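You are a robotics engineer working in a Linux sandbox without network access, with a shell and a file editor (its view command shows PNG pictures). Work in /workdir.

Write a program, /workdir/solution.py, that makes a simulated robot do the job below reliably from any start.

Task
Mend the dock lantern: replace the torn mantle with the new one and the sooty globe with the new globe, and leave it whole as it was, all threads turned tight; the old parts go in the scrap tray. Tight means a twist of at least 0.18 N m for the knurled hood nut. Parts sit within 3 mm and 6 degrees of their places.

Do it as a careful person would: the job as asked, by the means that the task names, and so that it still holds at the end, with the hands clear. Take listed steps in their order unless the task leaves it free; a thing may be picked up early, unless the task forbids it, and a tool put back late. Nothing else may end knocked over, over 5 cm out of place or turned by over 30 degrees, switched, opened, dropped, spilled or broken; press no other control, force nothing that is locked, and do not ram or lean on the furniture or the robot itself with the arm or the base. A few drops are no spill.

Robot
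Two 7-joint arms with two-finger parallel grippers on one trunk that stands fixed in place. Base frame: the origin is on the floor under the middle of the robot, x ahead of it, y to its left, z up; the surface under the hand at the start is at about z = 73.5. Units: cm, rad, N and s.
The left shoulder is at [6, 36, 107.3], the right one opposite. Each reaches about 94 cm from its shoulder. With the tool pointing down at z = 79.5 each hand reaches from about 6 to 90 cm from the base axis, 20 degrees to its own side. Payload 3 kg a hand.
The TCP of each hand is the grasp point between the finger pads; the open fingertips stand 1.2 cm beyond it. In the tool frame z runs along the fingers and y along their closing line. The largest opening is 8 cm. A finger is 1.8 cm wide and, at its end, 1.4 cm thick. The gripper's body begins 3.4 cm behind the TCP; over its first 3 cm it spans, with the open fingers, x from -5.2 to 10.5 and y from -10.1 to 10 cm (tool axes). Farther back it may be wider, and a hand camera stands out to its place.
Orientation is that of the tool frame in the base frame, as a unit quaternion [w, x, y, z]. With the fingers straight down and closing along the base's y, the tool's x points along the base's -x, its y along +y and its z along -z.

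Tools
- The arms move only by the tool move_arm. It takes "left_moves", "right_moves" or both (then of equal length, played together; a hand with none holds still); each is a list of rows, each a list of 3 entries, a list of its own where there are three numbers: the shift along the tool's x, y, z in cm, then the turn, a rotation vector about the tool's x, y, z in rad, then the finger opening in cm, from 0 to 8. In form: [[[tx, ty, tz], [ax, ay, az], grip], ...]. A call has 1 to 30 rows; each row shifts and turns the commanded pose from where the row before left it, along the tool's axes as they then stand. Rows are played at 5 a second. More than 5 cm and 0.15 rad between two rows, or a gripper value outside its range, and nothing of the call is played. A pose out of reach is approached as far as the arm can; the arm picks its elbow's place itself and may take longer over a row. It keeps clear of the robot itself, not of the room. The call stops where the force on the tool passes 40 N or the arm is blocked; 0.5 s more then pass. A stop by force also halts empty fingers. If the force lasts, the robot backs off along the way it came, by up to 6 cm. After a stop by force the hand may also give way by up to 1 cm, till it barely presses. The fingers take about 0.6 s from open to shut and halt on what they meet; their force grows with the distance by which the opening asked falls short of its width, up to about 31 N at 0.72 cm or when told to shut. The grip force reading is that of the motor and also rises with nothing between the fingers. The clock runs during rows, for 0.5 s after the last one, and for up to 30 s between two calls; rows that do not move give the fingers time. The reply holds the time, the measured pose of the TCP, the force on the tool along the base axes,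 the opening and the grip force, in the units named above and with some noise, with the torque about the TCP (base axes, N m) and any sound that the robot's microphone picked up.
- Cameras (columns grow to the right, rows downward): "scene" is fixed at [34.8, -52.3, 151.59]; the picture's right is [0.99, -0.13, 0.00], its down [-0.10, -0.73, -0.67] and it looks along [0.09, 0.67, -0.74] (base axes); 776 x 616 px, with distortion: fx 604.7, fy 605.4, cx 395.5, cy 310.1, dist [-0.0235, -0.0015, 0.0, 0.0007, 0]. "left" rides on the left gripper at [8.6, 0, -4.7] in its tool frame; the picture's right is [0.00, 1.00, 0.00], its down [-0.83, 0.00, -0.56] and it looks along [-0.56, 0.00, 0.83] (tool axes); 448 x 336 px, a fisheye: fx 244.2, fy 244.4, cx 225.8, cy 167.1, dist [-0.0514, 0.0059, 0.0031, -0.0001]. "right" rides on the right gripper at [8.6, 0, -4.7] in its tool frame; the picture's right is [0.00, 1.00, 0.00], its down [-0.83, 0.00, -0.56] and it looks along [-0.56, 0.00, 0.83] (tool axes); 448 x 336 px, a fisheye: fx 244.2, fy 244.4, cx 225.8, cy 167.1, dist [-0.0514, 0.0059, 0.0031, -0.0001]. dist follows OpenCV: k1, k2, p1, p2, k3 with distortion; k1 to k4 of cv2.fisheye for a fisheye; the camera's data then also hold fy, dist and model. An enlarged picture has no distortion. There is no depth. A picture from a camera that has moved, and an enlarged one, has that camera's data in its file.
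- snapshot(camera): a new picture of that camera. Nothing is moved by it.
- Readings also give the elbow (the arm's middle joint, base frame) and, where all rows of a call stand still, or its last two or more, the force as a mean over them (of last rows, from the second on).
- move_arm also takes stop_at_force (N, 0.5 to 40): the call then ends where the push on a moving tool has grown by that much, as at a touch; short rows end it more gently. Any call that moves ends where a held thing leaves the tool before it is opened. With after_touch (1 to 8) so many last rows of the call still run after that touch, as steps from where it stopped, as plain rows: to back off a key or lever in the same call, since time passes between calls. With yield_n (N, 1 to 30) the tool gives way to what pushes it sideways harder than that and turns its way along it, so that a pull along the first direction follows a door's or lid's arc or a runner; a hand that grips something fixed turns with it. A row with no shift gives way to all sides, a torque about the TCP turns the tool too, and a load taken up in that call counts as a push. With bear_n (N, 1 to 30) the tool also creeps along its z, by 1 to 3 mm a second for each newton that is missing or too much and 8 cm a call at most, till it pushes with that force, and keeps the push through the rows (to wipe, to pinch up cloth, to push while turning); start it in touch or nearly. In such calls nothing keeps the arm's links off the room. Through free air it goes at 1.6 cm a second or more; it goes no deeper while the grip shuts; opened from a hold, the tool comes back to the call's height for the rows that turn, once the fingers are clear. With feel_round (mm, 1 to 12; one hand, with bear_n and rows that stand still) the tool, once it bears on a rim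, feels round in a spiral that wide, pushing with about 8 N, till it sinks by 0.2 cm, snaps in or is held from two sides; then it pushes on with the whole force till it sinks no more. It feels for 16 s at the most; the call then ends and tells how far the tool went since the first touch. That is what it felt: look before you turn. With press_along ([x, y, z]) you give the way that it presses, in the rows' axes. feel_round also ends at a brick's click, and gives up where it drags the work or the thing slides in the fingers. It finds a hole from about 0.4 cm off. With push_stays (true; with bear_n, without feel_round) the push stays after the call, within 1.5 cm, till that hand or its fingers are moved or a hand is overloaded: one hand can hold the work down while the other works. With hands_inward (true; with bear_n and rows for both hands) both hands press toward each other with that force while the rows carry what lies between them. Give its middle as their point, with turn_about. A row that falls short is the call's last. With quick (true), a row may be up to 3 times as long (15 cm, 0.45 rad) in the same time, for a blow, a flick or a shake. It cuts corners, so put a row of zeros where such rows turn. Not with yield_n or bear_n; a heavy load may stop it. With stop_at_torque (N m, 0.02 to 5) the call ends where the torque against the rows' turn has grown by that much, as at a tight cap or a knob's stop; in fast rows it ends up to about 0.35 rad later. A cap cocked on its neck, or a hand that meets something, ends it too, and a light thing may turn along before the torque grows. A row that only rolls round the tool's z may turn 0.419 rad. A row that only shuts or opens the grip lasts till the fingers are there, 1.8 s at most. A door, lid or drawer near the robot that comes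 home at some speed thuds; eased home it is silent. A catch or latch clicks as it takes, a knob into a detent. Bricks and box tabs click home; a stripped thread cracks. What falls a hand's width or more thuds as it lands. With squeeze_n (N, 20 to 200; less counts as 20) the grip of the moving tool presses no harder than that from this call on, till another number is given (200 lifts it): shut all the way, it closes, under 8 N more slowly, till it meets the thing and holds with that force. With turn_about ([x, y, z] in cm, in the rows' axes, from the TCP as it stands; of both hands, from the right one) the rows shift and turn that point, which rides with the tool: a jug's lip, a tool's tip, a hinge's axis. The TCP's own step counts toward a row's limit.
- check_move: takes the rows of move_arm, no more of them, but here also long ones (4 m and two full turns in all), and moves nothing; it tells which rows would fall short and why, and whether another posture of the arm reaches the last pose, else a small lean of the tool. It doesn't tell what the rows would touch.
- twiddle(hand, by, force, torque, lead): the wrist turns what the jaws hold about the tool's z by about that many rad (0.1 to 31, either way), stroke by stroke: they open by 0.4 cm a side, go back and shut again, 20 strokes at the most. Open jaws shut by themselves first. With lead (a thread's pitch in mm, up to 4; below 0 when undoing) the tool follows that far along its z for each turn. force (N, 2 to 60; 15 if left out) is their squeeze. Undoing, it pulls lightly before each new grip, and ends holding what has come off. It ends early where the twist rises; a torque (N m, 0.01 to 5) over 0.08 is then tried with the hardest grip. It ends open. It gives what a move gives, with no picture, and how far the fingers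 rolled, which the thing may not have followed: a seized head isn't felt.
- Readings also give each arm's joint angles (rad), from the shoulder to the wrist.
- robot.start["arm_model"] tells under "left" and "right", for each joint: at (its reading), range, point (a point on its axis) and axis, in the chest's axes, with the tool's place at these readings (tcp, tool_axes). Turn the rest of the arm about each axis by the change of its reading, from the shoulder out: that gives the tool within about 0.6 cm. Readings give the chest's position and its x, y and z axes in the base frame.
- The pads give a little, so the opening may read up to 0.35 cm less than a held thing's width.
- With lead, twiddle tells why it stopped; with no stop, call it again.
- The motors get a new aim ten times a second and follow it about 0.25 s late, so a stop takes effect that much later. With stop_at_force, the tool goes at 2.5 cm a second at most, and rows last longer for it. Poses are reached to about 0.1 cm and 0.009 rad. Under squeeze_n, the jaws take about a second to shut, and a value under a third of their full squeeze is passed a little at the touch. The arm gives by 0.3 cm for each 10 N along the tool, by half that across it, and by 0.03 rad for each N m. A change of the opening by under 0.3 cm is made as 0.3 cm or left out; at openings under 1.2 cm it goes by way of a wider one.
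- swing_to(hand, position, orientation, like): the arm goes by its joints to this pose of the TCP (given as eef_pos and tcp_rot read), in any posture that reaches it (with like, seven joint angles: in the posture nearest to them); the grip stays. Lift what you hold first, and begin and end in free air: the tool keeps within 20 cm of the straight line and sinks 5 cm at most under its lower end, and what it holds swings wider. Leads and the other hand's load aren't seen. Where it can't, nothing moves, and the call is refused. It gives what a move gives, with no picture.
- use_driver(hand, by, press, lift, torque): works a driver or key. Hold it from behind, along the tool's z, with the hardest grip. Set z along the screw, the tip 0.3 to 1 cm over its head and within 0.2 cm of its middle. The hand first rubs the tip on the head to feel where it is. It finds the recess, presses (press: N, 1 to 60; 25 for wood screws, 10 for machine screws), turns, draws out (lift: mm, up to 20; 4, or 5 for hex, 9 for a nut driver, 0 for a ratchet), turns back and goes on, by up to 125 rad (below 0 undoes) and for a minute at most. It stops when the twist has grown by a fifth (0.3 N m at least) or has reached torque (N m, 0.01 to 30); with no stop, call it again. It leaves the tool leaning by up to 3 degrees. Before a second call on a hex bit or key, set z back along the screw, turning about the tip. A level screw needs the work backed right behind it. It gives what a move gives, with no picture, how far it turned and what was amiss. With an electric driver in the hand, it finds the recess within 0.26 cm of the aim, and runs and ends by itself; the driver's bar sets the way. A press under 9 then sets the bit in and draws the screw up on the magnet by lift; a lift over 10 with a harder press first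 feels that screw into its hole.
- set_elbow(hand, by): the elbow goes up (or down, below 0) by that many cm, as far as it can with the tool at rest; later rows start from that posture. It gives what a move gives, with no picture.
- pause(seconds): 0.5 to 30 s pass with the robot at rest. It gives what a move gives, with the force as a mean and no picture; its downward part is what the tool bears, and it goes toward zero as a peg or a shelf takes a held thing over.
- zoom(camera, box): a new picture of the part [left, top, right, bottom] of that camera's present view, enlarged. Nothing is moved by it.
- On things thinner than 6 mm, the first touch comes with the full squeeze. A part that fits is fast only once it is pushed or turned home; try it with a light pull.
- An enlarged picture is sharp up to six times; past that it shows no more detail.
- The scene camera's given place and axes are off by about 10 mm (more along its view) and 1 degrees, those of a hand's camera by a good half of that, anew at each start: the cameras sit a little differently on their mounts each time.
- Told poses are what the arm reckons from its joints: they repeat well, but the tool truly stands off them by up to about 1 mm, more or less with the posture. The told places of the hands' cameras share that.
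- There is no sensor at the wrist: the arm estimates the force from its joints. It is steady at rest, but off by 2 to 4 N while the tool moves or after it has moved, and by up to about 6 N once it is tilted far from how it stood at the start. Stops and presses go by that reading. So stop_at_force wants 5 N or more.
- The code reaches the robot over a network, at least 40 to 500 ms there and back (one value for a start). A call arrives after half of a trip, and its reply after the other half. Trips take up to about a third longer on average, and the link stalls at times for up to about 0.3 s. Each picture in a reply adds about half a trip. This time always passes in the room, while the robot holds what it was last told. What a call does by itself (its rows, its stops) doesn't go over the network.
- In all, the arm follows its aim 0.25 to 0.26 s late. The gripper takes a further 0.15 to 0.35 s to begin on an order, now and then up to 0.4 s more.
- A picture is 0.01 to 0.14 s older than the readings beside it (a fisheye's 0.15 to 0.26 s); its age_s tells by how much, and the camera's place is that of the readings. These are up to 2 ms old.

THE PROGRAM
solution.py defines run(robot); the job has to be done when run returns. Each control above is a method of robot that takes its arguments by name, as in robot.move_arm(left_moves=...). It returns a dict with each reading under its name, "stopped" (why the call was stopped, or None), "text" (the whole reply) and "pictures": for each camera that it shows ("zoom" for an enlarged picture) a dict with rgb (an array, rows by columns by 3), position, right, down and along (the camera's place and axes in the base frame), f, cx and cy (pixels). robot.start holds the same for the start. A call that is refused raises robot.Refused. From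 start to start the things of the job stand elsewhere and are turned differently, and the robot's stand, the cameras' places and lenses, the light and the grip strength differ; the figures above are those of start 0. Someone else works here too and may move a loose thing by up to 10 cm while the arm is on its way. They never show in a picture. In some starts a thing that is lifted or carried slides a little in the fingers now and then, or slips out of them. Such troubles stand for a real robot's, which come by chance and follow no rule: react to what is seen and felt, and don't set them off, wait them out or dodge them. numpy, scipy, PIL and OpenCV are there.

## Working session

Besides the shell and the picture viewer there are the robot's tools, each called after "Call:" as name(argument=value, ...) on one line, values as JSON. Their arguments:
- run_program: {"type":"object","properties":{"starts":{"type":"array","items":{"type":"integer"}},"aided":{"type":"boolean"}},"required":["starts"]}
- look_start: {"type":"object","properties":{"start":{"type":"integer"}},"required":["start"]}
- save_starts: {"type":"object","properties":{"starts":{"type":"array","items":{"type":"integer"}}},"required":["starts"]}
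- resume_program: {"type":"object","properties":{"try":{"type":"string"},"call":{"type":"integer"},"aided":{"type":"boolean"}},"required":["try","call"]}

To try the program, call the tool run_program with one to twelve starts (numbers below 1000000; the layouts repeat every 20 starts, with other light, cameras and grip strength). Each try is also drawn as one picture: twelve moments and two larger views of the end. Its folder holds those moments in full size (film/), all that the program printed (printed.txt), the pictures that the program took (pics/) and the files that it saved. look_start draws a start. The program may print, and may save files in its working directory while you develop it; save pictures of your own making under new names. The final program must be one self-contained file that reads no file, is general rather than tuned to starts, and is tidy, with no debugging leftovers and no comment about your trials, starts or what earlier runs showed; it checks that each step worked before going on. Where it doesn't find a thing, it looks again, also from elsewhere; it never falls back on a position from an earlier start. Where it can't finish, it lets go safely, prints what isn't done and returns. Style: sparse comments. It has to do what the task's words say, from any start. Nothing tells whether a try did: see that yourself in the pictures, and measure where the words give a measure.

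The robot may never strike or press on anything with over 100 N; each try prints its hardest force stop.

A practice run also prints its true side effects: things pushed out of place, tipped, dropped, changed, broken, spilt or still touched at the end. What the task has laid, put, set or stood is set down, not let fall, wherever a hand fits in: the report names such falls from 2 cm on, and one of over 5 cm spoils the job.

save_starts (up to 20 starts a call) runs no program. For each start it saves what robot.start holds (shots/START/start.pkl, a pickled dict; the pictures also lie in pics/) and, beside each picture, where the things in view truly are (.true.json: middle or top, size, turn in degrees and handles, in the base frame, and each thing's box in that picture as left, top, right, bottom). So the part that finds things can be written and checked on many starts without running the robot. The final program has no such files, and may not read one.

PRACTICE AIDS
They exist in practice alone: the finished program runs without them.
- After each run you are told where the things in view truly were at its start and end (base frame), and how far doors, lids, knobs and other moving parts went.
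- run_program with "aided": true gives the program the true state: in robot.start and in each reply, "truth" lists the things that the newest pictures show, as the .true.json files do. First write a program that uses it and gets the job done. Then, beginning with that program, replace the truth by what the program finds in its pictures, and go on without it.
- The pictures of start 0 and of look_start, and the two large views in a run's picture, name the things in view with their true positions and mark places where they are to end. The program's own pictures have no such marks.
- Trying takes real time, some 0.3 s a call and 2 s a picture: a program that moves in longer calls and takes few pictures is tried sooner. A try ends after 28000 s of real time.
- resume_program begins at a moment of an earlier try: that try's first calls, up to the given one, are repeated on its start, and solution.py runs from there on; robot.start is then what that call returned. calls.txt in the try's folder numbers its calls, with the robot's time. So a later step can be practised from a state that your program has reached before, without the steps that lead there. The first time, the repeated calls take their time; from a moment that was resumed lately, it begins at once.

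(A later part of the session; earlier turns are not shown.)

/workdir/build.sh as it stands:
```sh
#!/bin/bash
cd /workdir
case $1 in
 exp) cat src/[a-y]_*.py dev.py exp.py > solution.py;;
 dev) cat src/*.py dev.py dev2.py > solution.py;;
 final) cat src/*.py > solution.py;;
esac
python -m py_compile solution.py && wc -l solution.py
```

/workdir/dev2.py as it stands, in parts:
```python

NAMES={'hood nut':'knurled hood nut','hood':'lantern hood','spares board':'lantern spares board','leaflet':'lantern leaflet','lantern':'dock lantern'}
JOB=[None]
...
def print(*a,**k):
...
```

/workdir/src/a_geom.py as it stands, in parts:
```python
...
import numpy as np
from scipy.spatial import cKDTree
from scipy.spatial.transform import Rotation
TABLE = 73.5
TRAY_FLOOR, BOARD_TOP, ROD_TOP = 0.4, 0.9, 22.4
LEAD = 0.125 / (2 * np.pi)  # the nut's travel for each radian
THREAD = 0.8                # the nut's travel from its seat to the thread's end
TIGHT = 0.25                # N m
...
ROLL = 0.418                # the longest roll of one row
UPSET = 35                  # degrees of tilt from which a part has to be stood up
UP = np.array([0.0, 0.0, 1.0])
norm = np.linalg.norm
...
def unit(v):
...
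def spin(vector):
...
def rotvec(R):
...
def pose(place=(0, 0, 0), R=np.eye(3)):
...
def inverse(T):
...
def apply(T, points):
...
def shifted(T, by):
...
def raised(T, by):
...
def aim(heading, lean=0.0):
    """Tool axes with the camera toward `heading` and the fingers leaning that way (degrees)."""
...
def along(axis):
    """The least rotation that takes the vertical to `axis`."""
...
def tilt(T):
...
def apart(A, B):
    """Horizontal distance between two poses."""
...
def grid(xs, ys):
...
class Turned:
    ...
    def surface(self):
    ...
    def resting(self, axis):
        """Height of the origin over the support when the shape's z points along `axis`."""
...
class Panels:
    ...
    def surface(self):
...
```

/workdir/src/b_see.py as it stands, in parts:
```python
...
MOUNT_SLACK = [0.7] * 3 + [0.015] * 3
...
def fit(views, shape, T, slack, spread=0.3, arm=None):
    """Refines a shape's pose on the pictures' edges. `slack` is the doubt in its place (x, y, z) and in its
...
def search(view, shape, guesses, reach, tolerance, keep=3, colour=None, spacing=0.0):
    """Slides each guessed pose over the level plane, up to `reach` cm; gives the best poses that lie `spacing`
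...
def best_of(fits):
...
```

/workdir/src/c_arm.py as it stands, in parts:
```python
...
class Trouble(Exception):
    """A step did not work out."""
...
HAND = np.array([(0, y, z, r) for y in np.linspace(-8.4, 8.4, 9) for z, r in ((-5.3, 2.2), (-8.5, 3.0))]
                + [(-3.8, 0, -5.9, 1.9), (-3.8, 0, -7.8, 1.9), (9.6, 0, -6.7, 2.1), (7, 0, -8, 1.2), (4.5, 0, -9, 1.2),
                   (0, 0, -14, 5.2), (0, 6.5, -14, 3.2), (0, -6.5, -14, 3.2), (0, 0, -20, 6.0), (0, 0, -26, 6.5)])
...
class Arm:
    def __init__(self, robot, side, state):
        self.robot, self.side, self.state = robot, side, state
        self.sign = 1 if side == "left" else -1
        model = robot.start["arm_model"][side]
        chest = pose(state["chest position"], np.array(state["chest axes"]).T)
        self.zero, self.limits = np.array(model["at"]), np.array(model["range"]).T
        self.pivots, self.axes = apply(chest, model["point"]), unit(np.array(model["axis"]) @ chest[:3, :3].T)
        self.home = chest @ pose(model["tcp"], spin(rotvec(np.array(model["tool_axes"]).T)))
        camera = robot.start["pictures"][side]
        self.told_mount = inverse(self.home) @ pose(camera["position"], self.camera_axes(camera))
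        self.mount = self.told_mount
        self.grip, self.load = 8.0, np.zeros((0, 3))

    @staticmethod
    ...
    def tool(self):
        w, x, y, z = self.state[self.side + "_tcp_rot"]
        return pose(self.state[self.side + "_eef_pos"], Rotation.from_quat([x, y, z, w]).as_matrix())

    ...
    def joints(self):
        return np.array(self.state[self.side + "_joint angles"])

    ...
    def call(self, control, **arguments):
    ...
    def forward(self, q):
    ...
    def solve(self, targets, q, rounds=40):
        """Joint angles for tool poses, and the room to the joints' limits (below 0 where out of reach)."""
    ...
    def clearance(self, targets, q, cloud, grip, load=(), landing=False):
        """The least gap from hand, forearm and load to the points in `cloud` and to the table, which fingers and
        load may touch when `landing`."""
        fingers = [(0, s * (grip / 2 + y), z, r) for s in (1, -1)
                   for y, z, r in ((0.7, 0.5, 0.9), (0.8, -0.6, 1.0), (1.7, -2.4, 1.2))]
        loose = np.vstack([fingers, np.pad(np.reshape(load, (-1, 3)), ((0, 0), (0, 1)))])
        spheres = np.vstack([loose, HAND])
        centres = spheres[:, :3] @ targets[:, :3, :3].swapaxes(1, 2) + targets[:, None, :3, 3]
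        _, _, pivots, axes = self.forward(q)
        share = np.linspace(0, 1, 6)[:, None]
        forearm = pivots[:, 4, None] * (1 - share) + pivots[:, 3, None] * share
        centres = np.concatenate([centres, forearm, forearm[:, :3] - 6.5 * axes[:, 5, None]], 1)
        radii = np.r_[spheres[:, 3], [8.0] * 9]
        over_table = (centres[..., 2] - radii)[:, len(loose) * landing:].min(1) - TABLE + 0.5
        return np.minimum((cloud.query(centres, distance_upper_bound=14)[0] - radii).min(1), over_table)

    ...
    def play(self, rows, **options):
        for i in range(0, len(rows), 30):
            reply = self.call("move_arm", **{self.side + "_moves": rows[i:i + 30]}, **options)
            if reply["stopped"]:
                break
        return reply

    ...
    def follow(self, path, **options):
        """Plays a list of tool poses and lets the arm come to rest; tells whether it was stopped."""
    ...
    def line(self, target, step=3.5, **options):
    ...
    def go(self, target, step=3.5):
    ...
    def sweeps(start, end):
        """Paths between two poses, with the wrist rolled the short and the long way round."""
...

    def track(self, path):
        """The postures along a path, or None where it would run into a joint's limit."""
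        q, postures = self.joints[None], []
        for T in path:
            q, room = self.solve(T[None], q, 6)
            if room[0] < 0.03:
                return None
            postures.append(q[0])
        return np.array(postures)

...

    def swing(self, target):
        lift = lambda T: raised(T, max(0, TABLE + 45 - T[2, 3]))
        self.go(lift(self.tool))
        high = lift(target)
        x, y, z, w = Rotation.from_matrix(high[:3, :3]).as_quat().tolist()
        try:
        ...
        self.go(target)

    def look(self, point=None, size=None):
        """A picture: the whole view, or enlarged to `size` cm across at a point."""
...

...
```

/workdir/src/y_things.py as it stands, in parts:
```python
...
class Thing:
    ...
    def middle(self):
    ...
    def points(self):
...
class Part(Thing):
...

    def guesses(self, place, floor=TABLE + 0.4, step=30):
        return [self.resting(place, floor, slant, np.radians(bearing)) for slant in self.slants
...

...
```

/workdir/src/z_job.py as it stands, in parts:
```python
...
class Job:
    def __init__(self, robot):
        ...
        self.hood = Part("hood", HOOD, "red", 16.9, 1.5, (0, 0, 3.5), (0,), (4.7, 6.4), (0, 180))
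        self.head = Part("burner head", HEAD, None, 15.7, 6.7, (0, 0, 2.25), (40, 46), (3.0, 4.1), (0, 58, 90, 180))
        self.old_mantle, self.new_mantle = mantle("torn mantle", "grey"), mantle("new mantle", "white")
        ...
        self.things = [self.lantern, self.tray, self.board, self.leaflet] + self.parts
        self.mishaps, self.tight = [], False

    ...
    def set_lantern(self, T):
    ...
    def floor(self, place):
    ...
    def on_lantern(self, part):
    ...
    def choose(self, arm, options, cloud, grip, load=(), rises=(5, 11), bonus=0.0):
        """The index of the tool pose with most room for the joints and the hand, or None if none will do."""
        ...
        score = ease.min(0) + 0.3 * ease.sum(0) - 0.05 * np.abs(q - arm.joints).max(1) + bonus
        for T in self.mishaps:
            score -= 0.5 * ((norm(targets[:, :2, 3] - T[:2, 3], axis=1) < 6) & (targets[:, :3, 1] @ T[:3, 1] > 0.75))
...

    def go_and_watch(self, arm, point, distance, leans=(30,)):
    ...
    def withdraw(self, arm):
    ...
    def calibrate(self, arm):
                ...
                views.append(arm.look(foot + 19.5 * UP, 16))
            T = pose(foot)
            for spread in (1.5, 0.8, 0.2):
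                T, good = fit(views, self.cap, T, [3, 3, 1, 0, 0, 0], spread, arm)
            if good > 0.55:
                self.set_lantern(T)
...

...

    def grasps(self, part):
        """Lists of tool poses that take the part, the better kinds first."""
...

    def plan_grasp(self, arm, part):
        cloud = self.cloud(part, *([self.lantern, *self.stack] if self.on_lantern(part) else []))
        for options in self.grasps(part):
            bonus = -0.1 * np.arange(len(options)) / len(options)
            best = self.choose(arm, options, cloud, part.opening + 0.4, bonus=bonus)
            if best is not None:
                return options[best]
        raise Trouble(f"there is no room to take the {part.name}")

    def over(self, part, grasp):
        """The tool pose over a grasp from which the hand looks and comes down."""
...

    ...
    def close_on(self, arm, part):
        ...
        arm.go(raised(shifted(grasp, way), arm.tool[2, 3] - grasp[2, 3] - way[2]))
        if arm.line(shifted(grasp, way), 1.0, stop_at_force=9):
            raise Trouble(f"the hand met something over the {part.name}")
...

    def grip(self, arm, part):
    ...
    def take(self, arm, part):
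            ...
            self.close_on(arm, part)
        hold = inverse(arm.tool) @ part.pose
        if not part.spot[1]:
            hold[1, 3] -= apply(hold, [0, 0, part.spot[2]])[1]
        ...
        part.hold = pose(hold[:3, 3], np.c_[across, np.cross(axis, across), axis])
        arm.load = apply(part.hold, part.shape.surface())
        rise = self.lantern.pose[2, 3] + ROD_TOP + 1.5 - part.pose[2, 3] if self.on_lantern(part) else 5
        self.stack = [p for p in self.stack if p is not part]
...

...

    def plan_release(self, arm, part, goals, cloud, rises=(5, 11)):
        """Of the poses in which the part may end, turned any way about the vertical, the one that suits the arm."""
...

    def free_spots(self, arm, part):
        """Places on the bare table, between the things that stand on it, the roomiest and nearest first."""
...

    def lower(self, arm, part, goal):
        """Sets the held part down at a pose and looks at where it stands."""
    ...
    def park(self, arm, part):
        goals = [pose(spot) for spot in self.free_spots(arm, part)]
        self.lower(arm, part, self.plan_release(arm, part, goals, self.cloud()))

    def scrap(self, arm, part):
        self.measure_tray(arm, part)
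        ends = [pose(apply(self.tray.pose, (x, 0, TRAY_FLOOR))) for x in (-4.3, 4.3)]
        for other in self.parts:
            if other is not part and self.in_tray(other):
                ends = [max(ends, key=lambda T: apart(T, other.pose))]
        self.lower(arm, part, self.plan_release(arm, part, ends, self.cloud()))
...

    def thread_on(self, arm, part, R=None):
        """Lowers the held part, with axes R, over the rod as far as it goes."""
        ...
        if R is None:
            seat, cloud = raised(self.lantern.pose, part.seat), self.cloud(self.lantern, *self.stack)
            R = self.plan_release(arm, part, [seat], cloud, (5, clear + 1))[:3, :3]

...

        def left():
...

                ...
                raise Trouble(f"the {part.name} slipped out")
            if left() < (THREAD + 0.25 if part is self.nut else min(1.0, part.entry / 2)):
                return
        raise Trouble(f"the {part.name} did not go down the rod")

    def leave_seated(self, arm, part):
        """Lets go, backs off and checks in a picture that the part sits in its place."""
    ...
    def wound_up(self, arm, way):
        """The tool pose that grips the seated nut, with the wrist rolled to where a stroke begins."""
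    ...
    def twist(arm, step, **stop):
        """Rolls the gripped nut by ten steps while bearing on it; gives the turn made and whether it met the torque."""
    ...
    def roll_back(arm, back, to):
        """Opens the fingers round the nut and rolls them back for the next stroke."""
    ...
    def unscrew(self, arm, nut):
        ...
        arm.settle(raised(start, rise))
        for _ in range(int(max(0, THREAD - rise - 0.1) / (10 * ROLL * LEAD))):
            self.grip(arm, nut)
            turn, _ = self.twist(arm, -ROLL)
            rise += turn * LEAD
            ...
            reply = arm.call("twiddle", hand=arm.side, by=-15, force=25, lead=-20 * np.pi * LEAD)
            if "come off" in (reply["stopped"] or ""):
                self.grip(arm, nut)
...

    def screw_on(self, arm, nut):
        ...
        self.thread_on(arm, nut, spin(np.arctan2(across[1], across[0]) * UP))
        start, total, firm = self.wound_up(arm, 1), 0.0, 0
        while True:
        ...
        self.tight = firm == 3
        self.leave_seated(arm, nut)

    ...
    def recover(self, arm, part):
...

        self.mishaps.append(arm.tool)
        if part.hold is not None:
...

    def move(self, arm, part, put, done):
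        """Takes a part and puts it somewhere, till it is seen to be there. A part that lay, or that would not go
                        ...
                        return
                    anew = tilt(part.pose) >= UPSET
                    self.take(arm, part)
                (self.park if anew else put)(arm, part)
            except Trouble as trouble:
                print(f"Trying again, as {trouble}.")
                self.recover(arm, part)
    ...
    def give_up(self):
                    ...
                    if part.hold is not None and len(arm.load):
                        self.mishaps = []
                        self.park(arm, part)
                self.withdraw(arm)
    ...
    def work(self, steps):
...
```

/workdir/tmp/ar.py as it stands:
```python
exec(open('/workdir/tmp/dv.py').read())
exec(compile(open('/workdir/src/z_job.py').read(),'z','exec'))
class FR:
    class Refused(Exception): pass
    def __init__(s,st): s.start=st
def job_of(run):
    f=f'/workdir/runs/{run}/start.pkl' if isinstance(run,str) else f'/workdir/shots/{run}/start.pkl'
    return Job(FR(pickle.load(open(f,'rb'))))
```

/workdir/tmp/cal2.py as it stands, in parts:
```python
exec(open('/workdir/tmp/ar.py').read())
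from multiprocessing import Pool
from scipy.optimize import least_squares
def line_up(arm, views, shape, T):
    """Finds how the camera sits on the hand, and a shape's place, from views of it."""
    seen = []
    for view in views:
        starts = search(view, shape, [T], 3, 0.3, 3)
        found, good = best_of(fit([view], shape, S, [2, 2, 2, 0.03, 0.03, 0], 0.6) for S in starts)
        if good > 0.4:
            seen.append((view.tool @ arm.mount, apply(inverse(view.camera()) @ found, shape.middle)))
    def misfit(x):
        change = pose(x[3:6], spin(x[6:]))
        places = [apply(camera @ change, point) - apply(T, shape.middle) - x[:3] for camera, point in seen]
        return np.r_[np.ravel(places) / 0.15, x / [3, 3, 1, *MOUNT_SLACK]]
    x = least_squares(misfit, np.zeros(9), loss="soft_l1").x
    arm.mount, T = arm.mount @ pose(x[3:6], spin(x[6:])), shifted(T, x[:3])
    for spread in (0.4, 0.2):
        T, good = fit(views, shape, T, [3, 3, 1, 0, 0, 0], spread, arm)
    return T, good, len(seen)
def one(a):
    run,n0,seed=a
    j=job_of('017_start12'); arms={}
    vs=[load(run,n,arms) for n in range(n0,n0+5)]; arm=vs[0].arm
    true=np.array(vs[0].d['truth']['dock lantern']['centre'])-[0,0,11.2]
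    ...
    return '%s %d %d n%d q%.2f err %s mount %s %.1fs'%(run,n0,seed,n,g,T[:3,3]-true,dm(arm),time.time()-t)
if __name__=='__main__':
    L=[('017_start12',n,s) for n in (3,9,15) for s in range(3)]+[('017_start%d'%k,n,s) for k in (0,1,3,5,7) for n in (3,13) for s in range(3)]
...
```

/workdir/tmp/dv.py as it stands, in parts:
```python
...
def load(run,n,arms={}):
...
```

View /workdir/tmp/m.png

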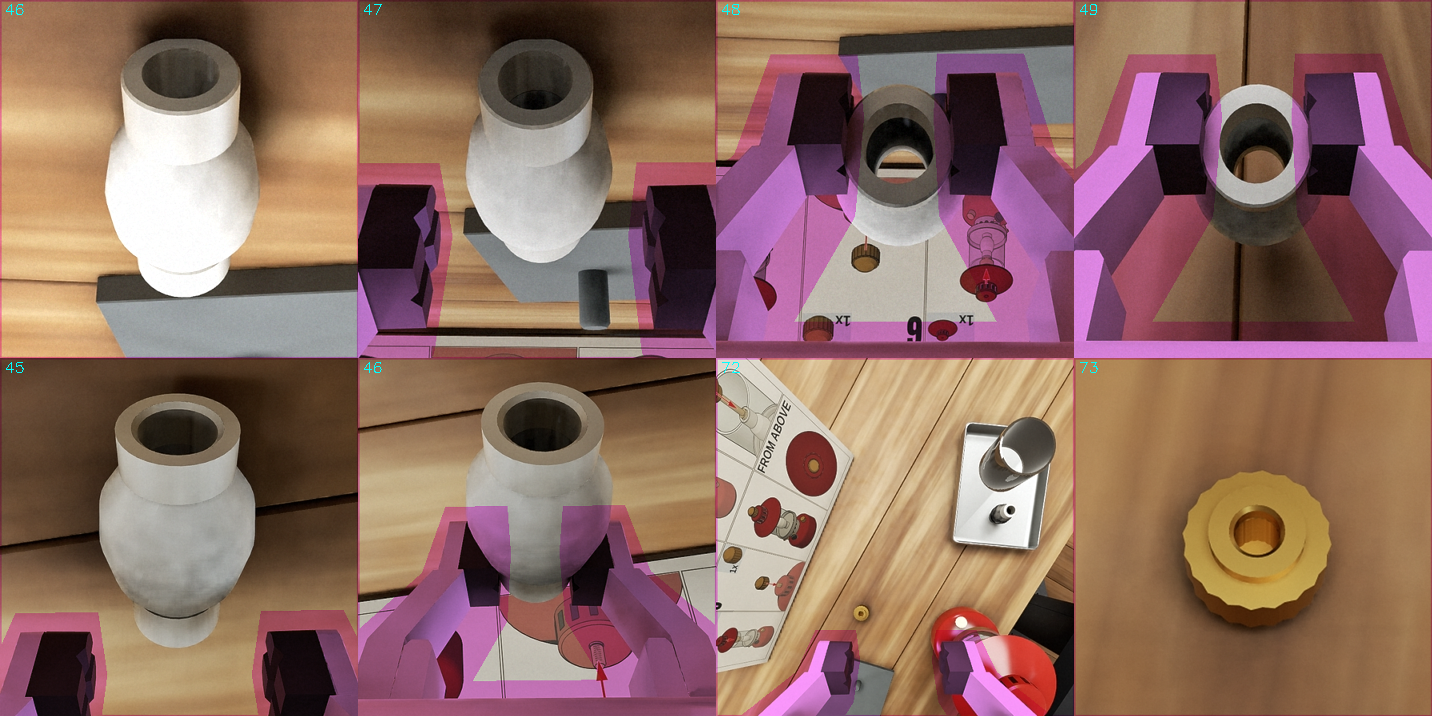

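```bash
cd /workdir && cp src/z_job.py tmp/z_job_v2.py && cp src/c_arm.py tmp/c_arm_v2.py && python - <<'E'
import re
def sub(f,a,b,n=1):
    s=open(f).read(); assert s.count(a)>=1,(f,a); assert n==0 or s.count(a)==n,(f,a,s.count(a)); open(f,'w').write(s.replace(a,b))
def cut(f,a,b,new):
    s=open(f).read(); i=s.index(a); j=s.index(b,i); open(f,'w').write(s[:i]+new+s[j:])
A,B,C,Y,Z=['src/'+x+'.py' for x in('a_geom','b_see','c_arm','y_things','z_job')]
sub(A,"from scipy.spatial import cKDTree","from scipy.optimize import least_squares\nfrom scipy.spatial import cKDTree")
open(B,'a').write('''

def line_up(arm, views, shape, T):
    """Finds how an arm's camera sits, and the place of a shape near T, from several views of that shape."""
    seen = []
    for view in views:
        starts = search(view, shape, [T], 3, 0.3)
        found, good = best_of(fit([view], shape, start, [2, 2, 2, 0.03, 0.03, 0], 0.6) for start in starts)
        if good > 0.4:
            seen.append((view.camera(), apply(inverse(view.camera()) @ found, shape.middle)))

    def misfit(x):
        places = [apply(camera @ pose(x[3:6], spin(x[6:])), point) - apply(T, shape.middle) - x[:3]
                  for camera, point in seen]
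        return np.r_[np.ravel(places) / 0.15, x / [3, 3, 1, *MOUNT_SLACK]]

    x = least_squares(misfit, np.zeros(9), loss="soft_l1").x
    arm.mount = arm.mount @ pose(x[3:6], spin(x[6:]))
    rough, _ = fit(views, shape, shifted(T, x[:3]), [3, 3, 1, 0, 0, 0], 0.4, arm)
    return fit(views, shape, rough, [3, 3, 1, 0, 0, 0], 0.2, arm)
''')
cut(Z,"            T = pose(foot)\n","            if good > 0.55:","            T, good = line_up(arm, views, self.cap, pose(foot))\n")
sub(C,"forearm[:, :3] - 6.5 * axes[:, 5, None]","forearm[:, :3] + 6.5 * axes[:, 5, None]")
cut(C,"    def track(self, path):","    def look(self",'''    def track(self, path, q):
        """The postures along a path from posture q, or None where it would run into a joint's limit."""
        postures = [q]
        for T in path:
            q, room = self.solve(T[None], postures[-1][None], 6)
            if room[0] < 0.03:
                return None
            postures.append(q[0])
        return np.array(postures[1:])

    def cross(self, target, cloud):
        """Goes up as far as needed and across, to a pose or over it; tells whether it got there."""
        start = self.tool
        for height in [TABLE, *np.arange(min(start[2, 3], target[2, 3]) + 3, TABLE + 46, 3)]:
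            a, b = (raised(T, max(0, height - T[2, 3])) for T in (start, target))
            for path in self.sweeps(a, b):
                q = self.track(path, self.joints)
                if q is None or self.track([(b + target) / 2, target], q[-1]) is None:
                    continue
                gaps = self.clearance(np.array(path), q, cloud, self.grip, self.load)
                if gaps.min() > min(2.5, max(gaps[-1] - 0.2, 1.0)):
                    if a[2, 3] > start[2, 3] + 0.1:
                        self.go(a)
                    if self.follow(path):
                        raise Trouble(f"the {self.side} arm was stopped: {self.state['stopped']}")
                    return norm(self.tool[:3, 3] - b[:3, 3]) < 1 and norm(rotvec(self.tool[:3, :3].T @ b[:3, :3])) < 0.08
                break
        return False

    def hub(self, T):
        """An upright pose high over T, at an easy distance from the shoulder."""
        shoulder, level = self.pivots[0], along(-T[:3, 2]).T @ T[:3, :3]
        out = (T[:3, 3] - shoulder) * [1, 1, 0]
        place = shoulder + unit(out) * np.clip(norm(out), 38, 55)
        return pose([*place[:2], TABLE + 44], level)

    def swing(self, target):
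        """Changes, high up, to the posture from which a pose is best reached."""
        q, hub = self.postures(target[None])[0], self.hub(target)
        for T in next(self.sweeps(target, hub)):
            q = self.solve(T[None], q, 6)[0]
        self.go(raised(self.tool, max(0, TABLE + 33 - self.tool[2, 3])))
        self.go(self.hub(self.tool))
        x, y, z, w = Rotation.from_matrix(hub[:3, :3]).as_quat().tolist()
        try:
            self.call("swing_to", hand=self.side, position=hub[:3, 3].tolist(), orientation=[w, x, y, z],
                      like=q[0].tolist())
        except self.robot.Refused as refusal:
            raise Trouble(f"the {self.side} arm can't swing round: {refusal}")

    def travel(self, target, cloud):
        """Goes to a pose in free air, keeping clear of the points in `cloud`."""
        if not self.cross(target, cloud):
            self.swing(target)
            if not self.cross(target, cloud):
                self.missed.append(target)
                raise Trouble(f"the {self.side} arm found no way")
        if self.tool[2, 3] > target[2, 3] + 0.3:
            self.go(target)

''')
sub(C,"self.grip, self.load = 8.0, np.zeros((0, 3))","self.grip, self.load = 8.0, np.zeros((0, 3))\n        self.missed = []  # tool poses at which something went wrong")
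sub(C,'''    def swing(self, target):
        """Changes''','''    def swing(self, target):
        """Changes''')
sub(C,'''        """Changes, high up, to the posture from which a pose is best reached."""
''','''        """Changes, high up, to the posture from which a pose is best reached."""
        self.missed.append(target)
''')
sub(C,"                self.missed.append(target)\n                raise","                raise")
sub(Z,"self.mishaps, self.tight = [], False","self.strokes, self.tight = int(THREAD / LEAD / (10 * ROLL)) - 1, False")
sub(Z,"for T in self.mishaps:","for T in arm.missed:")
sub(Z,"self.mishaps.append(arm.tool)","arm.missed.append(arm.tool)")
sub(Z,"                        self.mishaps = []\n","")
sub(Z,"self.mishaps = []\n","self.right.missed, self.left.missed = [], []\n")
sub(Z,"(40, 46), (3.0, 4.1)","(40, 46), (3.0, 3.7)")

sub(Y,'''    def guesses(self, place, floor=TABLE + 0.4''','''    def stances(self, hold):
        """The tilts, most upright first, from which the part settles when let go, with the hand off the table."""
        tipping = np.degrees(np.arctan2(max(r for r, h in self.shape.outlines[0] if h == 0), self.shape.middle[2]))
        slants = sorted({min(180, rest + share * tipping) for rest in self.slants for share in (0, 0.2, 0.35, 0.5)})
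        spheres = np.vstack([HAND, [(x, 0, 1.2, 0.3) for x in (-0.95, 0.95)]])
        return [s for slant in slants for s in {slant, -slant % 360}
                if (apply(self.resting(UP, 0, s) @ inverse(hold), spheres[:, :3])[:, 2] - spheres[:, 3]).min() > -0.3]

    def grasps(self, floor):
        """Tool poses that take the part, and for each a bonus for how well it serves to stand the part up."""
        T, sides = self.pose, (1, -1) if self.spot[1] else (1,)
        if tilt(T) < UPSET:
            options = [T @ pose(spin(np.radians(h) * UP) @ (self.spot * [1, side, 1]), aim(h, lean))
                       for lean in self.leans for side in sides for h in range(0, 360, 10)]
            return options, -0.1 * np.arange(len(options)) / len(options)
        options, bonus, body = [], [], cKDTree(self.points())
        headings = np.degrees(np.arctan2(T[1, 2], T[0, 2])) + np.arange(0, 360, 20 if tilt(T) > 160 else 180)
        for heading, lean in grid(headings, (60, 53, 47, 35, 15, 0, -12, -20, -27)):
            R = aim(heading, lean)
            for side in sides:
                G = pose(apply(T, min(self.spot[2], self.shape.height - 0.5) * UP) + side * self.spot[1] * R[:, 1], R)
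                G = raised(G, max(0, floor + 0.15 - apply(G, [(x, 0, 1.2) for x in (-0.95, 0.95)])[:, 2].min()))
                stances = self.stances(self.held(G))
                if stances and (body.query(apply(G, HAND[:, :3]))[0] > HAND[:, 3] - 0.2).all():
                    options.append(G)
                    bonus.append(-0.025 * min(stances[0], 360 - stances[0]))
        return options, np.array(bonus)

    def held(self, tool):
        """The part's pose in the frame of a tool that closes on it, with its y along the closing line."""
        hold = inverse(tool) @ self.pose
        if not self.spot[1]:
            hold[1, 3] -= apply(hold, self.spot[2] * UP)[1]
        axis = hold[:3, 2]
        across = unit(np.cross([0, 1, 0], axis))
        return pose(hold[:3, 3], np.c_[across, np.cross(axis, across), axis])

    def guesses(self, place, floor=TABLE + 0.4''')
cut(Z,"    def grasps(self, part):","    def over(self",'''    def plan_grasp(self, arm, part):
        cloud = self.cloud(part, *([self.lantern, *self.stack] if self.on_lantern(part) else []))
        options, bonus = part.grasps(self.floor(part.middle))
        best = self.choose(arm, options, cloud, part.opening + 0.4, bonus=bonus) if options else None
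        if best is None:
            raise Trouble(f"there is no room to take the {part.name}")
        return options[best]

''')
cut(Z,"        hold = inverse(arm.tool) @ part.pose\n","        arm.load = apply(part.hold, part.shape.surface())\n        rise","        part.hold = part.held(arm.tool)\n")
cut(Z,"    def plan_release(self","    def free_spots",'''    def plan_release(self, arm, part, places, cloud, slants=None, rises=(5, 11)):
        """A pose for the held part at one of the places that suits the arm, as upright as it can be."""
        for slant in slants or part.stances(part.hold):
            options = [part.resting(place, place[2], slant, bearing)
                       for place in places for bearing in np.radians(range(0, 360, 10))]
            bonus = -0.2 * (np.arange(len(options)) // 36) / len(places)
            tools = [T @ inverse(part.hold) for T in options]
            best = self.choose(arm, tools, cloud, part.opening, arm.load, rises, bonus)
            if best is not None:
                return options[best]
        raise Trouble(f"there is no room to put the {part.name}")

''')
sub(Z,'''        goals = [pose(spot) for spot in self.free_spots(arm, part)]
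        self.lower(arm, part, self.plan_release(arm, part, goals, self.cloud()))''','''        self.lower(arm, part, self.plan_release(arm, part, self.free_spots(arm, part), self.cloud()))''')
sub(Z,"ends = [pose(apply(self.tray.pose, (x, 0, TRAY_FLOOR))) for x in (-4.3, 4.3)]","ends = apply(self.tray.pose, [(x, 0, TRAY_FLOOR) for x in (-4.3, 4.3)])")
sub(Z,"ends = [max(ends, key=lambda T: apart(T, other.pose))]","ends = [max(ends, key=lambda end: norm(end - other.middle))]")
sub(Z,'''            seat, cloud = raised(self.lantern.pose, part.seat), self.cloud(self.lantern, *self.stack)
            R = self.plan_release(arm, part, [seat], cloud, (5, clear + 1))[:3, :3]''','''            seat, cloud = apply(self.lantern.pose, part.seat * UP), self.cloud(self.lantern, *self.stack)
            R = self.plan_release(arm, part, [seat], cloud, [0], (5, clear + 1))[:3, :3]''')
sub(Z,'''            if left() < (THREAD + 0.25 if part is self.nut else min(1.0, part.entry / 2)):
                return
        raise Trouble(f"the {part.name} did not go down the rod")''','''            if left() < (THREAD + 0.25 if part is self.nut else 0.8 if rows else 0.35):
                return
        raise Trouble(f"the {part.name} did not go down the rod")''')
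sub(Z,'''        for _ in range(int(max(0, THREAD - rise - 0.1) / (10 * ROLL * LEAD))):
            self.grip(arm, nut)
''','''        while self.strokes:
            self.grip(arm, nut)
            self.strokes -= 1
''')
cut(Z,"        start, total, firm = self.wound_up(arm, 1), 0.0, 0","        self.leave_seated(arm, nut)",'''        start, depth, met, firm = self.wound_up(arm, 1), 0.0, False, 0
        while True:
            turn, met = self.twist(arm, 0.1 if met else ROLL, stop_at_torque=TIGHT)
            firm = firm + 1 if met and turn < 0.15 else 0
            if firm and depth > 0.85 * THREAD:
                turn += self.twist(arm, 0.05)[0]
            depth += max(turn, 0.3) * LEAD
            if firm == 3 or depth > 1.5 * THREAD:
                break
            self.roll_back(arm, -turn, raised(start, max(0, THREAD - depth)))
            self.grip(arm, nut)
        self.tight = firm == 3 and depth > 0.85 * THREAD
''')
sub(Z,"anew = tilt(part.pose) >= UPSET\n","anew = tilt(part.pose) >= UPSET and done == self.seated\n")
E
grep -n "THREAD" src/*.py | head -20; python -c "print(.8/(0.125/6.283)/4.18)"; ./build.sh dev
```

```text
src/a_geom.py:11:THREAD = 0.8                # the nut's travel from its seat to the thread's end
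src/z_job.py:22:        self.strokes, self.tight = int(THREAD / LEAD / (10 * ROLL)) - 1, False
src/z_job.py:417:            if left() < (THREAD + 0.25 if part is self.nut else 0.8 if rows else 0.35):
src/z_job.py:464:        rise = np.clip(nut.pose[2, 3] - self.lantern.pose[2, 3] - nut.seat, 0, THREAD)
src/z_job.py:492:            if firm and depth > 0.85 * THREAD:
src/z_job.py:495:            if firm == 3 or depth > 1.5 * THREAD:
src/z_job.py:497:            self.roll_back(arm, -turn, raised(start, max(0, THREAD - depth)))
src/z_job.py:499:        self.tight = firm == 3 and depth > 0.85 * THREAD
9.619904306220098
1448 solution.py
```

```bash
cd /workdir && python - <<'E'
import pickle
t=pickle.load(open('tmp/truth.pkl','rb')); print(type(t),len(t)); 
for k,v in t[1].items(): print(k,v)
for s in range(20): print(s,sorted(set(t[1])-set(t[s])))
E
```

```text
<class 'dict'> 20
dock lantern {'name': 'dock lantern', 'centre': [49.7, 0.0, 84.7], 'size': [11.7, 11.6, 22.4], 'yaw': -79.0, 'tilt': 0, 'foot_top_z': [73.5, 95.9], 'box': [68, -7, 147, 73]}
new mantle {'name': 'new mantle', 'centre': [73.3, 16.1, 75.0], 'size': [3.3, 3.3, 5.7], 'yaw': 58.0, 'tilt': 99, 'foot_top_z': [72.4, 77.6], 'box': [194, 127, 210, 156]}
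new globe {'name': 'new globe', 'centre': [54.7, 33.9, 78.2], 'size': [8.2, 8.2, 8.0], 'yaw': -8.0, 'tilt': 11, 'foot_top_z': [73.4, 82.9], 'box': [274, 23, 342, 83]}
lantern hood {'name': 'lantern hood', 'centre': [49.8, -0.1, 92.5], 'size': [12.2, 12.2, 4.2], 'yaw': -79.0, 'tilt': 0, 'foot_top_z': [90.4, 94.6], 'box': [12, -19, 115, 103]}
knurled hood nut {'name': 'knurled hood nut', 'centre': [49.8, -0.1, 95.7], 'size': [2.8, 2.8, 2.2], 'yaw': -79.0, 'tilt': 0, 'foot_top_z': [94.6, 96.8], 'box': [18, 35, 50, 72]}
sooty globe {'name': 'sooty globe', 'centre': [49.8, -0.1, 87.2], 'size': [8.2, 8.2, 8.0], 'yaw': -79.0, 'tilt': 0, 'foot_top_z': [83.2, 91.2], 'box': [75, 6, 115, 65]}
dock scrap {'name': 'dock scrap', 'top': [64.4, -26.8, 73.9], 'size': [19.4, 14.4], 'yaw': -100.0}
lantern spares board {'name': 'lantern spares board', 'centre': [61.6, 27.0, 74.9], 'size': [20.0, 12.0, 2.9], 'yaw': -95.0, 'tilt': 0, 'foot_top_z': [73.5, 76.4], 'box': [202, 47, 322, 121]}
scrap tray {'name': 'scrap tray', 'centre': [64.4, -26.8, 75.0], 'size': [20.0, 15.0, 3.0], 'yaw': -100.0, 'tilt': 0, 'foot_top_z': [73.5, 76.5], 'box': [-7, 69, 72, 155]}
0 ['scrap tray']
1 []
2 ['lantern spares board', 'scrap tray']
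3 []
4 []
5 ['lantern spares board']
6 ['scrap tray']
7 []
8 ['lantern spares board']
9 []
10 []
11 []
12 []
13 ['lantern spares board', 'scrap tray']
14 ['lantern spares board']
15 []
16 []
17 ['scrap tray']
18 []
19 []
```

```bash
cd /workdir && cat > tmp/sim.py <<'E'
exec(open('/workdir/tmp/ar.py').read())
TR=pickle.load(open('/workdir/tmp/truth.pkl','rb'))
LOG=[]
def setq(a,q):
    p,R,_,_=a.forward(q[None]); x,y,z,w=Rotation.from_matrix(R[0]).as_quat()
    a.state[a.side+'_eef_pos']=p[0]; a.state[a.side+'_tcp_rot']=[w,x,y,z]; a.state[a.side+'_joint angles']=q
def ik(a,T,q):
    low,high=a.limits
    for i in range(8):
        p,R,piv,ax=a.forward(q[None]); e=np.r_[(T[:3,3]-p[0])/40,rotvec(T[:3,:3]@R[0].T)]
        J=np.c_[np.cross(ax[0],p[0]-piv[0])/40,ax[0]].T; U=J.T@np.linalg.inv(J@J.T+1e-4*np.eye(6))
        ease=(np.maximum(0,.3-(q-low))-np.maximum(0,.3-(high-q)))*(i<4); ease[0]-=.03*q[0]*(i<2); ease[2]-=.03*q[2]*(i<2)
        st=U@(e-J@ease)+ease; q=np.clip(q+st/max(1,abs(st).max()/.3),low,high)
        if norm(e)<2e-4 and i>=2: break
    return q
def call(a,c,**k):
    r=dict(stopped=None); j=a.job
    if c=='move_arm':
        T,q=a.tool,a.joints; Ts,qs=[],[]
        for s,t,g in k[a.side+'_moves']:
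            if norm(s)>5 or (norm(t)>.15 and (norm(t[:2])>1e-6 or norm(t)>.419)): raise Exception('row too long %s %s'%(s,t))
            T=T@pose(s,spin(t)); q=ik(a,T,q); a.state[a.side+'_width']=g if g else j.now.width; Ts.append(T); qs.append(q)
        setq(a,q)
        if norm(a.tool-T)>.3: LOG.append('SHORT %.1f %s q %s'%(norm(a.tool-T),j.now.name,q))
        but=[j.now]+([j.lantern,*j.stack] if apart(a.tool,j.lantern.pose)<5 else [])
        g=a.clearance(np.array(Ts),np.array(qs),j.cloud(*but),a.width if a.width>3 or a.grip else a.width,a.load,landing=True).min()
        if g<-1.0: LOG.append('GAP %.1f %s at %s'%(g,j.now.name,a.tool[:3,3]))
        if k.get('stop_at_torque'):
            j.turned+=sum(t[2] for s,t,g in k[a.side+'_moves'])
    elif c=='swing_to':
        w,x,y,z=k['orientation']; setq(a,ik(a,pose(k['position'],Rotation.from_quat([x,y,z,w]).as_matrix()),np.array(k['like']))); LOG.append('swing '+j.now.name)
    elif c=='twiddle': r['stopped']='come off'
    a.state.update(r); return r
Arm.call=call
_line=Arm.line
def line(a,T,step=3.5,**o):
    f=o.get('stop_at_force')
    if f in(5,6): _line(a,raised(T,1.2 if f==5 else .6),3.5); return True
    return _line(a,T,3.5)
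Arm.line=line
Arm.look=lambda *a,**k:None
Job.measure_lantern=lambda *a:None
Job.check_hold=lambda *a:None
def mt(s,arm,part): s.go_and_watch(arm,s.tray.middle,40)
Job.measure_tray=mt
def insp(s,arm,part,g):
    if s.on_lantern(part) or tilt(g)<1 or part.hold is None and not getattr(part,'fresh',0): return g
    part.fresh=0; m=apply(g,part.shape.middle); rest=min([x for x in part.slants if x!=10],key=lambda x:abs(x-tilt(g)))
    LOG.append('set %s at %.0f'%(part.name,tilt(g)))
    return part.resting(m,s.floor(m),rest,np.arctan2(g[1,2],g[0,2]))
Job.inspect=insp
_lg=Job.let_go
def lg(s,arm,part): _lg(s,arm,part); part.fresh=1
Job.let_go=lg
def lor(s,arm,part,l): s.stack.append(part); s.set_lantern(s.lantern.pose)
Job.look_on_rod=lor
def so(s,arm,nut):
    across=s.wound_up(arm,1)[:3,:3]@nut.hold[:3,0]
    s.thread_on(arm,nut,spin(np.arctan2(across[1],across[0])*UP)); s.twist(arm,ROLL); s.roll_back(arm,-4.18,s.wound_up(arm,1)); s.tight=True; s.leave_seated(arm,nut)
Job.screw_on=so
_mv=Job.move
def mv(s,arm,part,*a): s.now=part; return _mv(s,arm,part,*a)
Job.move=mv
def print(*a): LOG.append('!! '+str(a[0])[:70])
LEAF={0:(81.4,17.6,-84),1:(94.7,12.3,-87),3:(88.2,22.9,-85),7:(74.1,-4.7,-79),12:(89.3,18.4,-85)}
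def world(n,rng):
    j=job_of(n); t=TR[n]; j.now=j.nut; j.turned=0; j.strokes=1
    for a in(j.left,j.right): a.job=j
    P=lambda x,y,yaw:pose((x,y,TABLE),spin(np.radians(yaw)*UP))
    L=t['dock lantern']['centre']; j.set_lantern(P(L[0],L[1],0))
    j.tray.pose=P(*t['dock scrap']['top'][:2],t['dock scrap']['yaw'])
    b=t.get('lantern spares board'); g=t['new globe']; m=t['new mantle']
    j.board.pose=P(*b['centre'][:2],b['yaw']) if b else P(*(np.add(g['centre'],m['centre'])/2)[:2],-90)
    lf=t.get('lantern leaflet')
    j.leaflet.pose=P(*LEAF[n]) if n in LEAF else P(*lf['centre'][:2],lf['yaw']) if lf else P(L[0]+38,L[1]+6,-85)
    for p,d in((j.new_globe,g),(j.new_mantle,m)):
        R=spin(rng.uniform(0,6.3)*UP)@spin([0,np.radians(d['tilt']),0]); p.pose=pose(d['centre']-R@p.shape.middle,R)
    return j
def drop(j,part,near,rng,reach):
    for _ in range(200):
        a=rng.uniform(0,6.3); pl=np.r_[near[:2]+rng.uniform(2,reach)*np.array([np.cos(a),np.sin(a)]),TABLE]
        sl=rng.choice([s for s in part.slants if s!=10 and not(part is j.hood and s)])
        part.pose=part.resting(pl,j.floor(pl),sl,rng.uniform(0,6.3))
        if pl[0]>j.lantern.pose[0,3]-8 and j.cloud(part,j.board).query(part.points())[0].min()>.8 and apart(part.pose,j.lantern.pose)>7: break
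    j.stack=[p for p in j.stack if p is not part]
    LOG.append('DROP %s %d at %s'%(part.name,sl,pl[:2]))
def one(a):
    n,seed=a; rng=np.random.default_rng(seed*100+n); j=world(n,rng); LOG.clear(); t0=time.time()
    def prep():
        j.withdraw(j.right)
        for arm in(j.left,j.right):
            foot=j.lantern.pose[:3,3]; bearing=arm.bearing(foot)
            for turn,lean,height in ((225,0,37),(330,0,30),(115,0,30),(90,48,38),(90,48,29)):
                arm.travel(pose(foot+height*UP,aim(bearing-arm.sign*turn,lean)),j.cloud())
            if arm is j.left:
                for p in(j.new_globe,j.new_mantle):
                    j.go_and_watch(arm,j.board.middle,40); j.go_and_watch(arm,p.middle,17+2*p.shape.radius,leans=(15,50))
                j.withdraw(arm)
    steps=j.steps(); steps[0]=('prep',prep)
    if seed:
        for i in rng.choice([4,5,7,8,10,12,12,10],2):
            nm,f,arm,part,*r=steps[i]
            if f.__name__!='mv': continue
            def g(arm,part,*r): drop(j,part,part.pose[:3,3],rng,16); j.now=part; j.go_and_watch(arm,part.middle,20,leans=(15,50)); j.move(arm,part,*r)
            steps[i]=(nm,g,arm,part,*r)
    j.work(steps)
    out=[]
    for l in LOG:
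        if not out or out[-1][:40]!=l[:40]: out.append(l)
    return '%d/%d %.0fs: '%(n,seed,time.time()-t0)+' | '.join(out).replace('!! The lantern is mended.','OK').replace('Trying again, as ','')
if __name__=='__main__':
    from multiprocessing import Pool
    L=[tuple(map(int,x.split('/'))) for x in sys.argv[1:]] if '/' in sys.argv[1] else [(n,int(s)) for s in sys.argv[1:] for n in range(20)]
    with Pool(2) as p:
        for x in p.imap(one,L): sys.stdout.write(x[:900]+'\n'); sys.stdout.flush()
E
OMP_NUM_THREADS=1 OPENBLAS_NUM_THREADS=1 timeout 570 python tmp/sim.py 0
```

```text
0/0 10s: OK
1/0 9s: OK
2/0 9s: OK
3/0 8s: OK
4/0 9s: OK
5/0 8s: OK
6/0 9s: OK
7/0 8s: OK
8/0 10s: set hood at 14 | !! there is no room to take the hood. | SHORT 1.0 hood q [0.26 0.83 0.65 0.5  0.24 2.11 1.42] | !! there is no room to take the hood. | SHORT 1.1 hood q [0.2  0.85 0.88 0.5  0.08 2.12 1.49] | !! Stopped, as the hood could not be moved. Not done: putting the hood ba
9/0 8s: OK
10/0 9s: OK
11/0 9s: OK
12/0 18s: swing burner head | !! the right arm found no way. | swing burner head | !! the right arm found no way. | swing burner head | !! the right arm found no way. | swing burner head | !! the right arm found no way. | swing burner head | !! the right arm found no way. | swing burner head | !! the right arm found no way. | !! Stopped, as the burner head could not be moved. Not done: putting the 
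13/0 8s: swing new mantle | !! the left arm found no way. | OK
14/0 7s: swing hood | OK
15/0 10s: swing hood nut | OK
16/0 8s: set hood at 14 | !! there is no room to take the hood. | SHORT 1.2 hood q [0.42 0.65 0.45 0.61 0.1  2.55 0.59] | !! Stopped, as the hood could not be moved. Not done: putting the hood ba
17/0 8s: OK
18/0 9s: OK
19/0 7s: OK
```

```bash
cd /workdir && cat > tmp/s1.py <<'E'
import builtins
exec(open('/workdir/tmp/sim.py').read().split("if __name__")[0])
pp=builtins.print
_pr=Job.plan_release
def pr(s,arm,part,places,*a):
    r=_pr(s,arm,part,places,*a)
    if len(places)>2: pp(part.name,np.array(places)[:,:2].round().tolist(),'->',r[:3,3],round(tilt(r)))
    return r
Job.plan_release=pr
_cr=Arm.cross
def cr(a,t,c):
    q=a.joints; r=_cr(a,t,c)
    if not r: pp('cross failed',a.job.now.name,a.tool[:3,3],q,'->',t[:3,3],'hd %.0f lean %.0f'%(np.degrees(np.arctan2(t[1,0],t[0,0])),180-tilt(t)),a.postures(t[None]))
    return r
Arm.cross=cr
for x in sys.argv[1:]:
    n,s=map(int,x.split('/')); t=TR[n]; pp(n,t['dock lantern']['centre'],t['dock scrap']['top'],t.get('lantern leaflet',{}).get('centre'))
    pp(one((n,s))[:300])
E
OMP_NUM_THREADS=1 python tmp/s1.py 8/0 16/0 12/0 13/0 14/0 15/0 2>&1 | cut -c1-250 | awk '!s[$0]++'
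```

```text
8 [56.8, 5.1, 84.7] [64.9, -22.1, 73.9] None
hood nut [[70.0, -2.0], [73.0, 4.0], [76.0, -0.0], [75.0, -6.0], [76.0, 7.0], [71.0, 9.0]] -> [75.02 -5.51 73.5 ] 0
hood [[74.0, 7.0], [73.0, 13.0], [70.0, 4.0], [77.0, 4.0], [85.0, -18.0], [68.0, 14.0]] -> [ 84.89 -17.75  75.  ] 14
burner head [[73.0, 5.0], [77.0, 4.0], [71.0, 11.0], [69.0, 2.0], [67.0, -4.0], [56.0, -7.0]] -> [72.62  5.37 73.5 ] 0
8/0 11s: set hood at 14 | !! there is no room to take the hood. | SHORT 1.0 hood q [0.26 0.83 0.65 0.5  0.24 2.11 1.42] | !! there is no room to take the hood. | SHORT 1.1 hood q [0.2  0.85 0.88 0.5  0.08 2.12 1.49] | !! Stopped, as the hood could no
16 [46.8, -0.9, 84.7] [56.3, -25.4, 73.9] None
hood nut [[62.0, -2.0], [65.0, -7.0], [62.0, 3.0], [67.0, -12.0], [68.0, -2.0], [57.0, -6.0]] -> [ 66.88 -12.38  73.5 ] 0
hood [[63.0, -0.0], [63.0, 5.0], [60.0, -6.0], [59.0, 8.0], [65.0, 10.0], [67.0, 30.0]] -> [62.96 -0.15 75.  ] 14
burner head [[47.0, -12.0], [54.0, -9.0], [74.0, -24.0], [70.0, -19.0], [61.0, -11.0], [72.0, -7.0]] -> [ 73.93 -24.28  73.5 ] 0
16/0 8s: set hood at 14 | !! there is no room to take the hood. | SHORT 1.2 hood q [0.42 0.65 0.45 0.61 0.1  2.55 0.59] | !! Stopped, as the hood could not be moved. Not done: putting the hood ba
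12 [52.0, 9.2, 84.7] [61.0, -15.6, 73.9] None
hood nut [[67.0, 6.0], [71.0, 4.0], [68.0, 11.0], [73.0, 9.0], [62.0, 2.0], [81.0, -14.0]] -> [ 80.78 -13.73  73.5 ] 0
hood [[69.0, 6.0], [69.0, 11.0], [68.0, 16.0], [71.0, 0.0], [64.0, 4.0], [63.0, 18.0]] -> [71.38  0.28 73.5 ] 0
burner head [[67.0, 16.0], [51.0, -3.0], [64.0, 11.0], [71.0, 14.0], [60.0, 2.0], [62.0, 20.0]] -> [64.34 10.79 73.5 ] 0
new mantle [[69.0, 21.0], [61.0, 20.0], [51.0, 21.0], [73.0, 14.0], [73.0, 27.0], [50.0, 27.0]] -> [51.42 21.29 73.5 ] 0
cross failed burner head [64.34 10.79 80.75] [0.41 1.23 0.22 0.86 0.45 1.36 1.05] -> [ 58.5    9.2  100.65] hd -180 lean 40 (array([[ 0.25,  1.33,  1.35,  0.54, -0.68,  2.12, -3.65]]), array([-1.]))
cross failed burner head [ 47.69  -0.11 117.47] [-0.24  1.57  2.27  1.73 -1.44  2.26 -3.65] -> [ 58.5    9.2  100.65] hd -180 lean 40 (array([[ 0.25,  1.33,  1.35,  0.54, -0.68,  2.12, -3.65]]), array([-1.]))
cross failed burner head [64.34 10.79 80.75] [0.38 1.23 0.29 0.86 0.38 1.35 1.07] -> [ 58.5    9.2  100.65] hd -180 lean 40 (array([[ 0.25,  1.33,  1.35,  0.54, -0.68,  2.12, -3.65]]), array([-1.]))
12/0 18s: swing burner head | !! the right arm found no way. | swing burner head | !! the right arm found no way. | swing burner head | !! the right arm found no way. | swing burner head | !! the right arm found no way. | swing burner head | !! the r
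13 [41.7, -10.2, 84.7] [53.9, -33.1, 73.9] None
hood nut [[57.0, -10.0], [62.0, -14.0], [55.0, -15.0], [56.0, -5.0], [71.0, -36.0], [62.0, -7.0]] -> [ 70.81 -36.28  73.5 ] 0
hood [[58.0, -12.0], [58.0, -7.0], [57.0, -2.0], [63.0, -15.0], [53.0, 2.0], [58.0, 4.0]] -> [58.39  3.67 73.5 ] 0
burner head [[57.0, -12.0], [63.0, -14.0], [53.0, -15.0], [58.0, -17.0], [63.0, -8.0], [53.0, -8.0]] -> [ 57.26 -11.96  73.5 ] 0
cross failed new mantle [50.6  16.62 85.25] [ 0.32  0.64  0.28  1.79 -0.51  1.62 -0.22] -> [ 41.7 -16.9 104.3] hd 90 lean 52 (array([[ 1.28,  1.11, -0.48,  0.52, -0.14,  2.31, -0.75]]), array([-1.]))
cross failed new mantle [ 36.76  -9.58 117.5 ] [ 0.99 -0.04 -0.01  1.85 -0.    1.33 -0.59] -> [ 41.7 -16.9 104.3] hd 90 lean 52 (array([[ 1.28,  1.11, -0.48,  0.52, -0.14,  2.31, -0.75]]), array([-1.]))
new mantle [[44.0, 4.0], [64.0, 25.0], [53.0, -7.0], [48.0, -2.0], [64.0, -8.0], [61.0, 18.0]] -> [43.71  3.67 73.5 ] 0
13/0 8s: swing new mantle | !! the left arm found no way. | OK
14 [37.0, -5.7, 84.7] [44.1, -31.5, 73.9] [70.3, 1.8, 86.8]
hood nut [[52.0, -10.0], [52.0, -4.0], [47.0, -13.0], [61.0, -29.0], [66.0, -29.0], [51.0, 1.0]] -> [ 60.94 -28.71  73.5 ] 0
hood [[52.0, -10.0], [52.0, -4.0], [51.0, 1.0], [46.0, 4.0], [52.0, 6.0]] -> [51.6   6.13 73.5 ] 0
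cross failed hood [ 37.   -5.7 100.9] [ 0.38 -0.28  0.39  2.53  0.14  0.88 -2.47] -> [51.6   6.13 80.  ] hd 100 lean 0 (array([[ 1.42,  0.8 , -0.71,  1.88,  0.76,  0.75,  1.67]]), array([0.4]))
burner head [[52.0, -10.0], [47.0, -13.0], [54.0, -15.0], [40.0, -17.0], [47.0, -6.0], [56.0, -6.0]] -> [ 47.44 -13.04  73.5 ] 0
14/0 8s: swing hood | OK
15 [45.8, 1.0, 84.7] [49.0, -30.0, 73.9] [89.2, 8.1, 86.8]
hood nut [[60.0, -4.0], [57.0, -10.0], [62.0, 2.0], [66.0, -2.0], [63.0, -10.0], [52.0, -12.0]] -> [63.  -9.7 73.5] 0
cross failed hood nut [45.8  1.  99. ] [ 0.37  0.09  0.38  2.19 -0.04  0.87  0.09] -> [63.  -9.7 78.1] hd 60 lean 0 (array([[-0.25,  0.88,  0.72,  1.84, -0.83,  0.76, -3.26]]), array([0.39]))
hood [[66.0, 5.0], [73.0, -25.0], [62.0, 2.0], [70.0, -0.0], [71.0, -19.0], [53.0, -12.0]] -> [ 72.76 -24.67  73.5 ] 0
burner head [[62.0, 2.0], [53.0, -12.0], [69.0, -0.0], [66.0, 5.0], [48.0, -12.0], [60.0, 7.0]] -> [61.61  1.53 73.5 ] 0
new mantle [[57.0, 11.0], [69.0, 11.0], [52.0, 13.0], [63.0, 11.0], [71.0, 3.0], [70.0, 17.0]] -> [51.85 12.76 73.5 ] 0
15/0 10s: swing hood nut | OK
```

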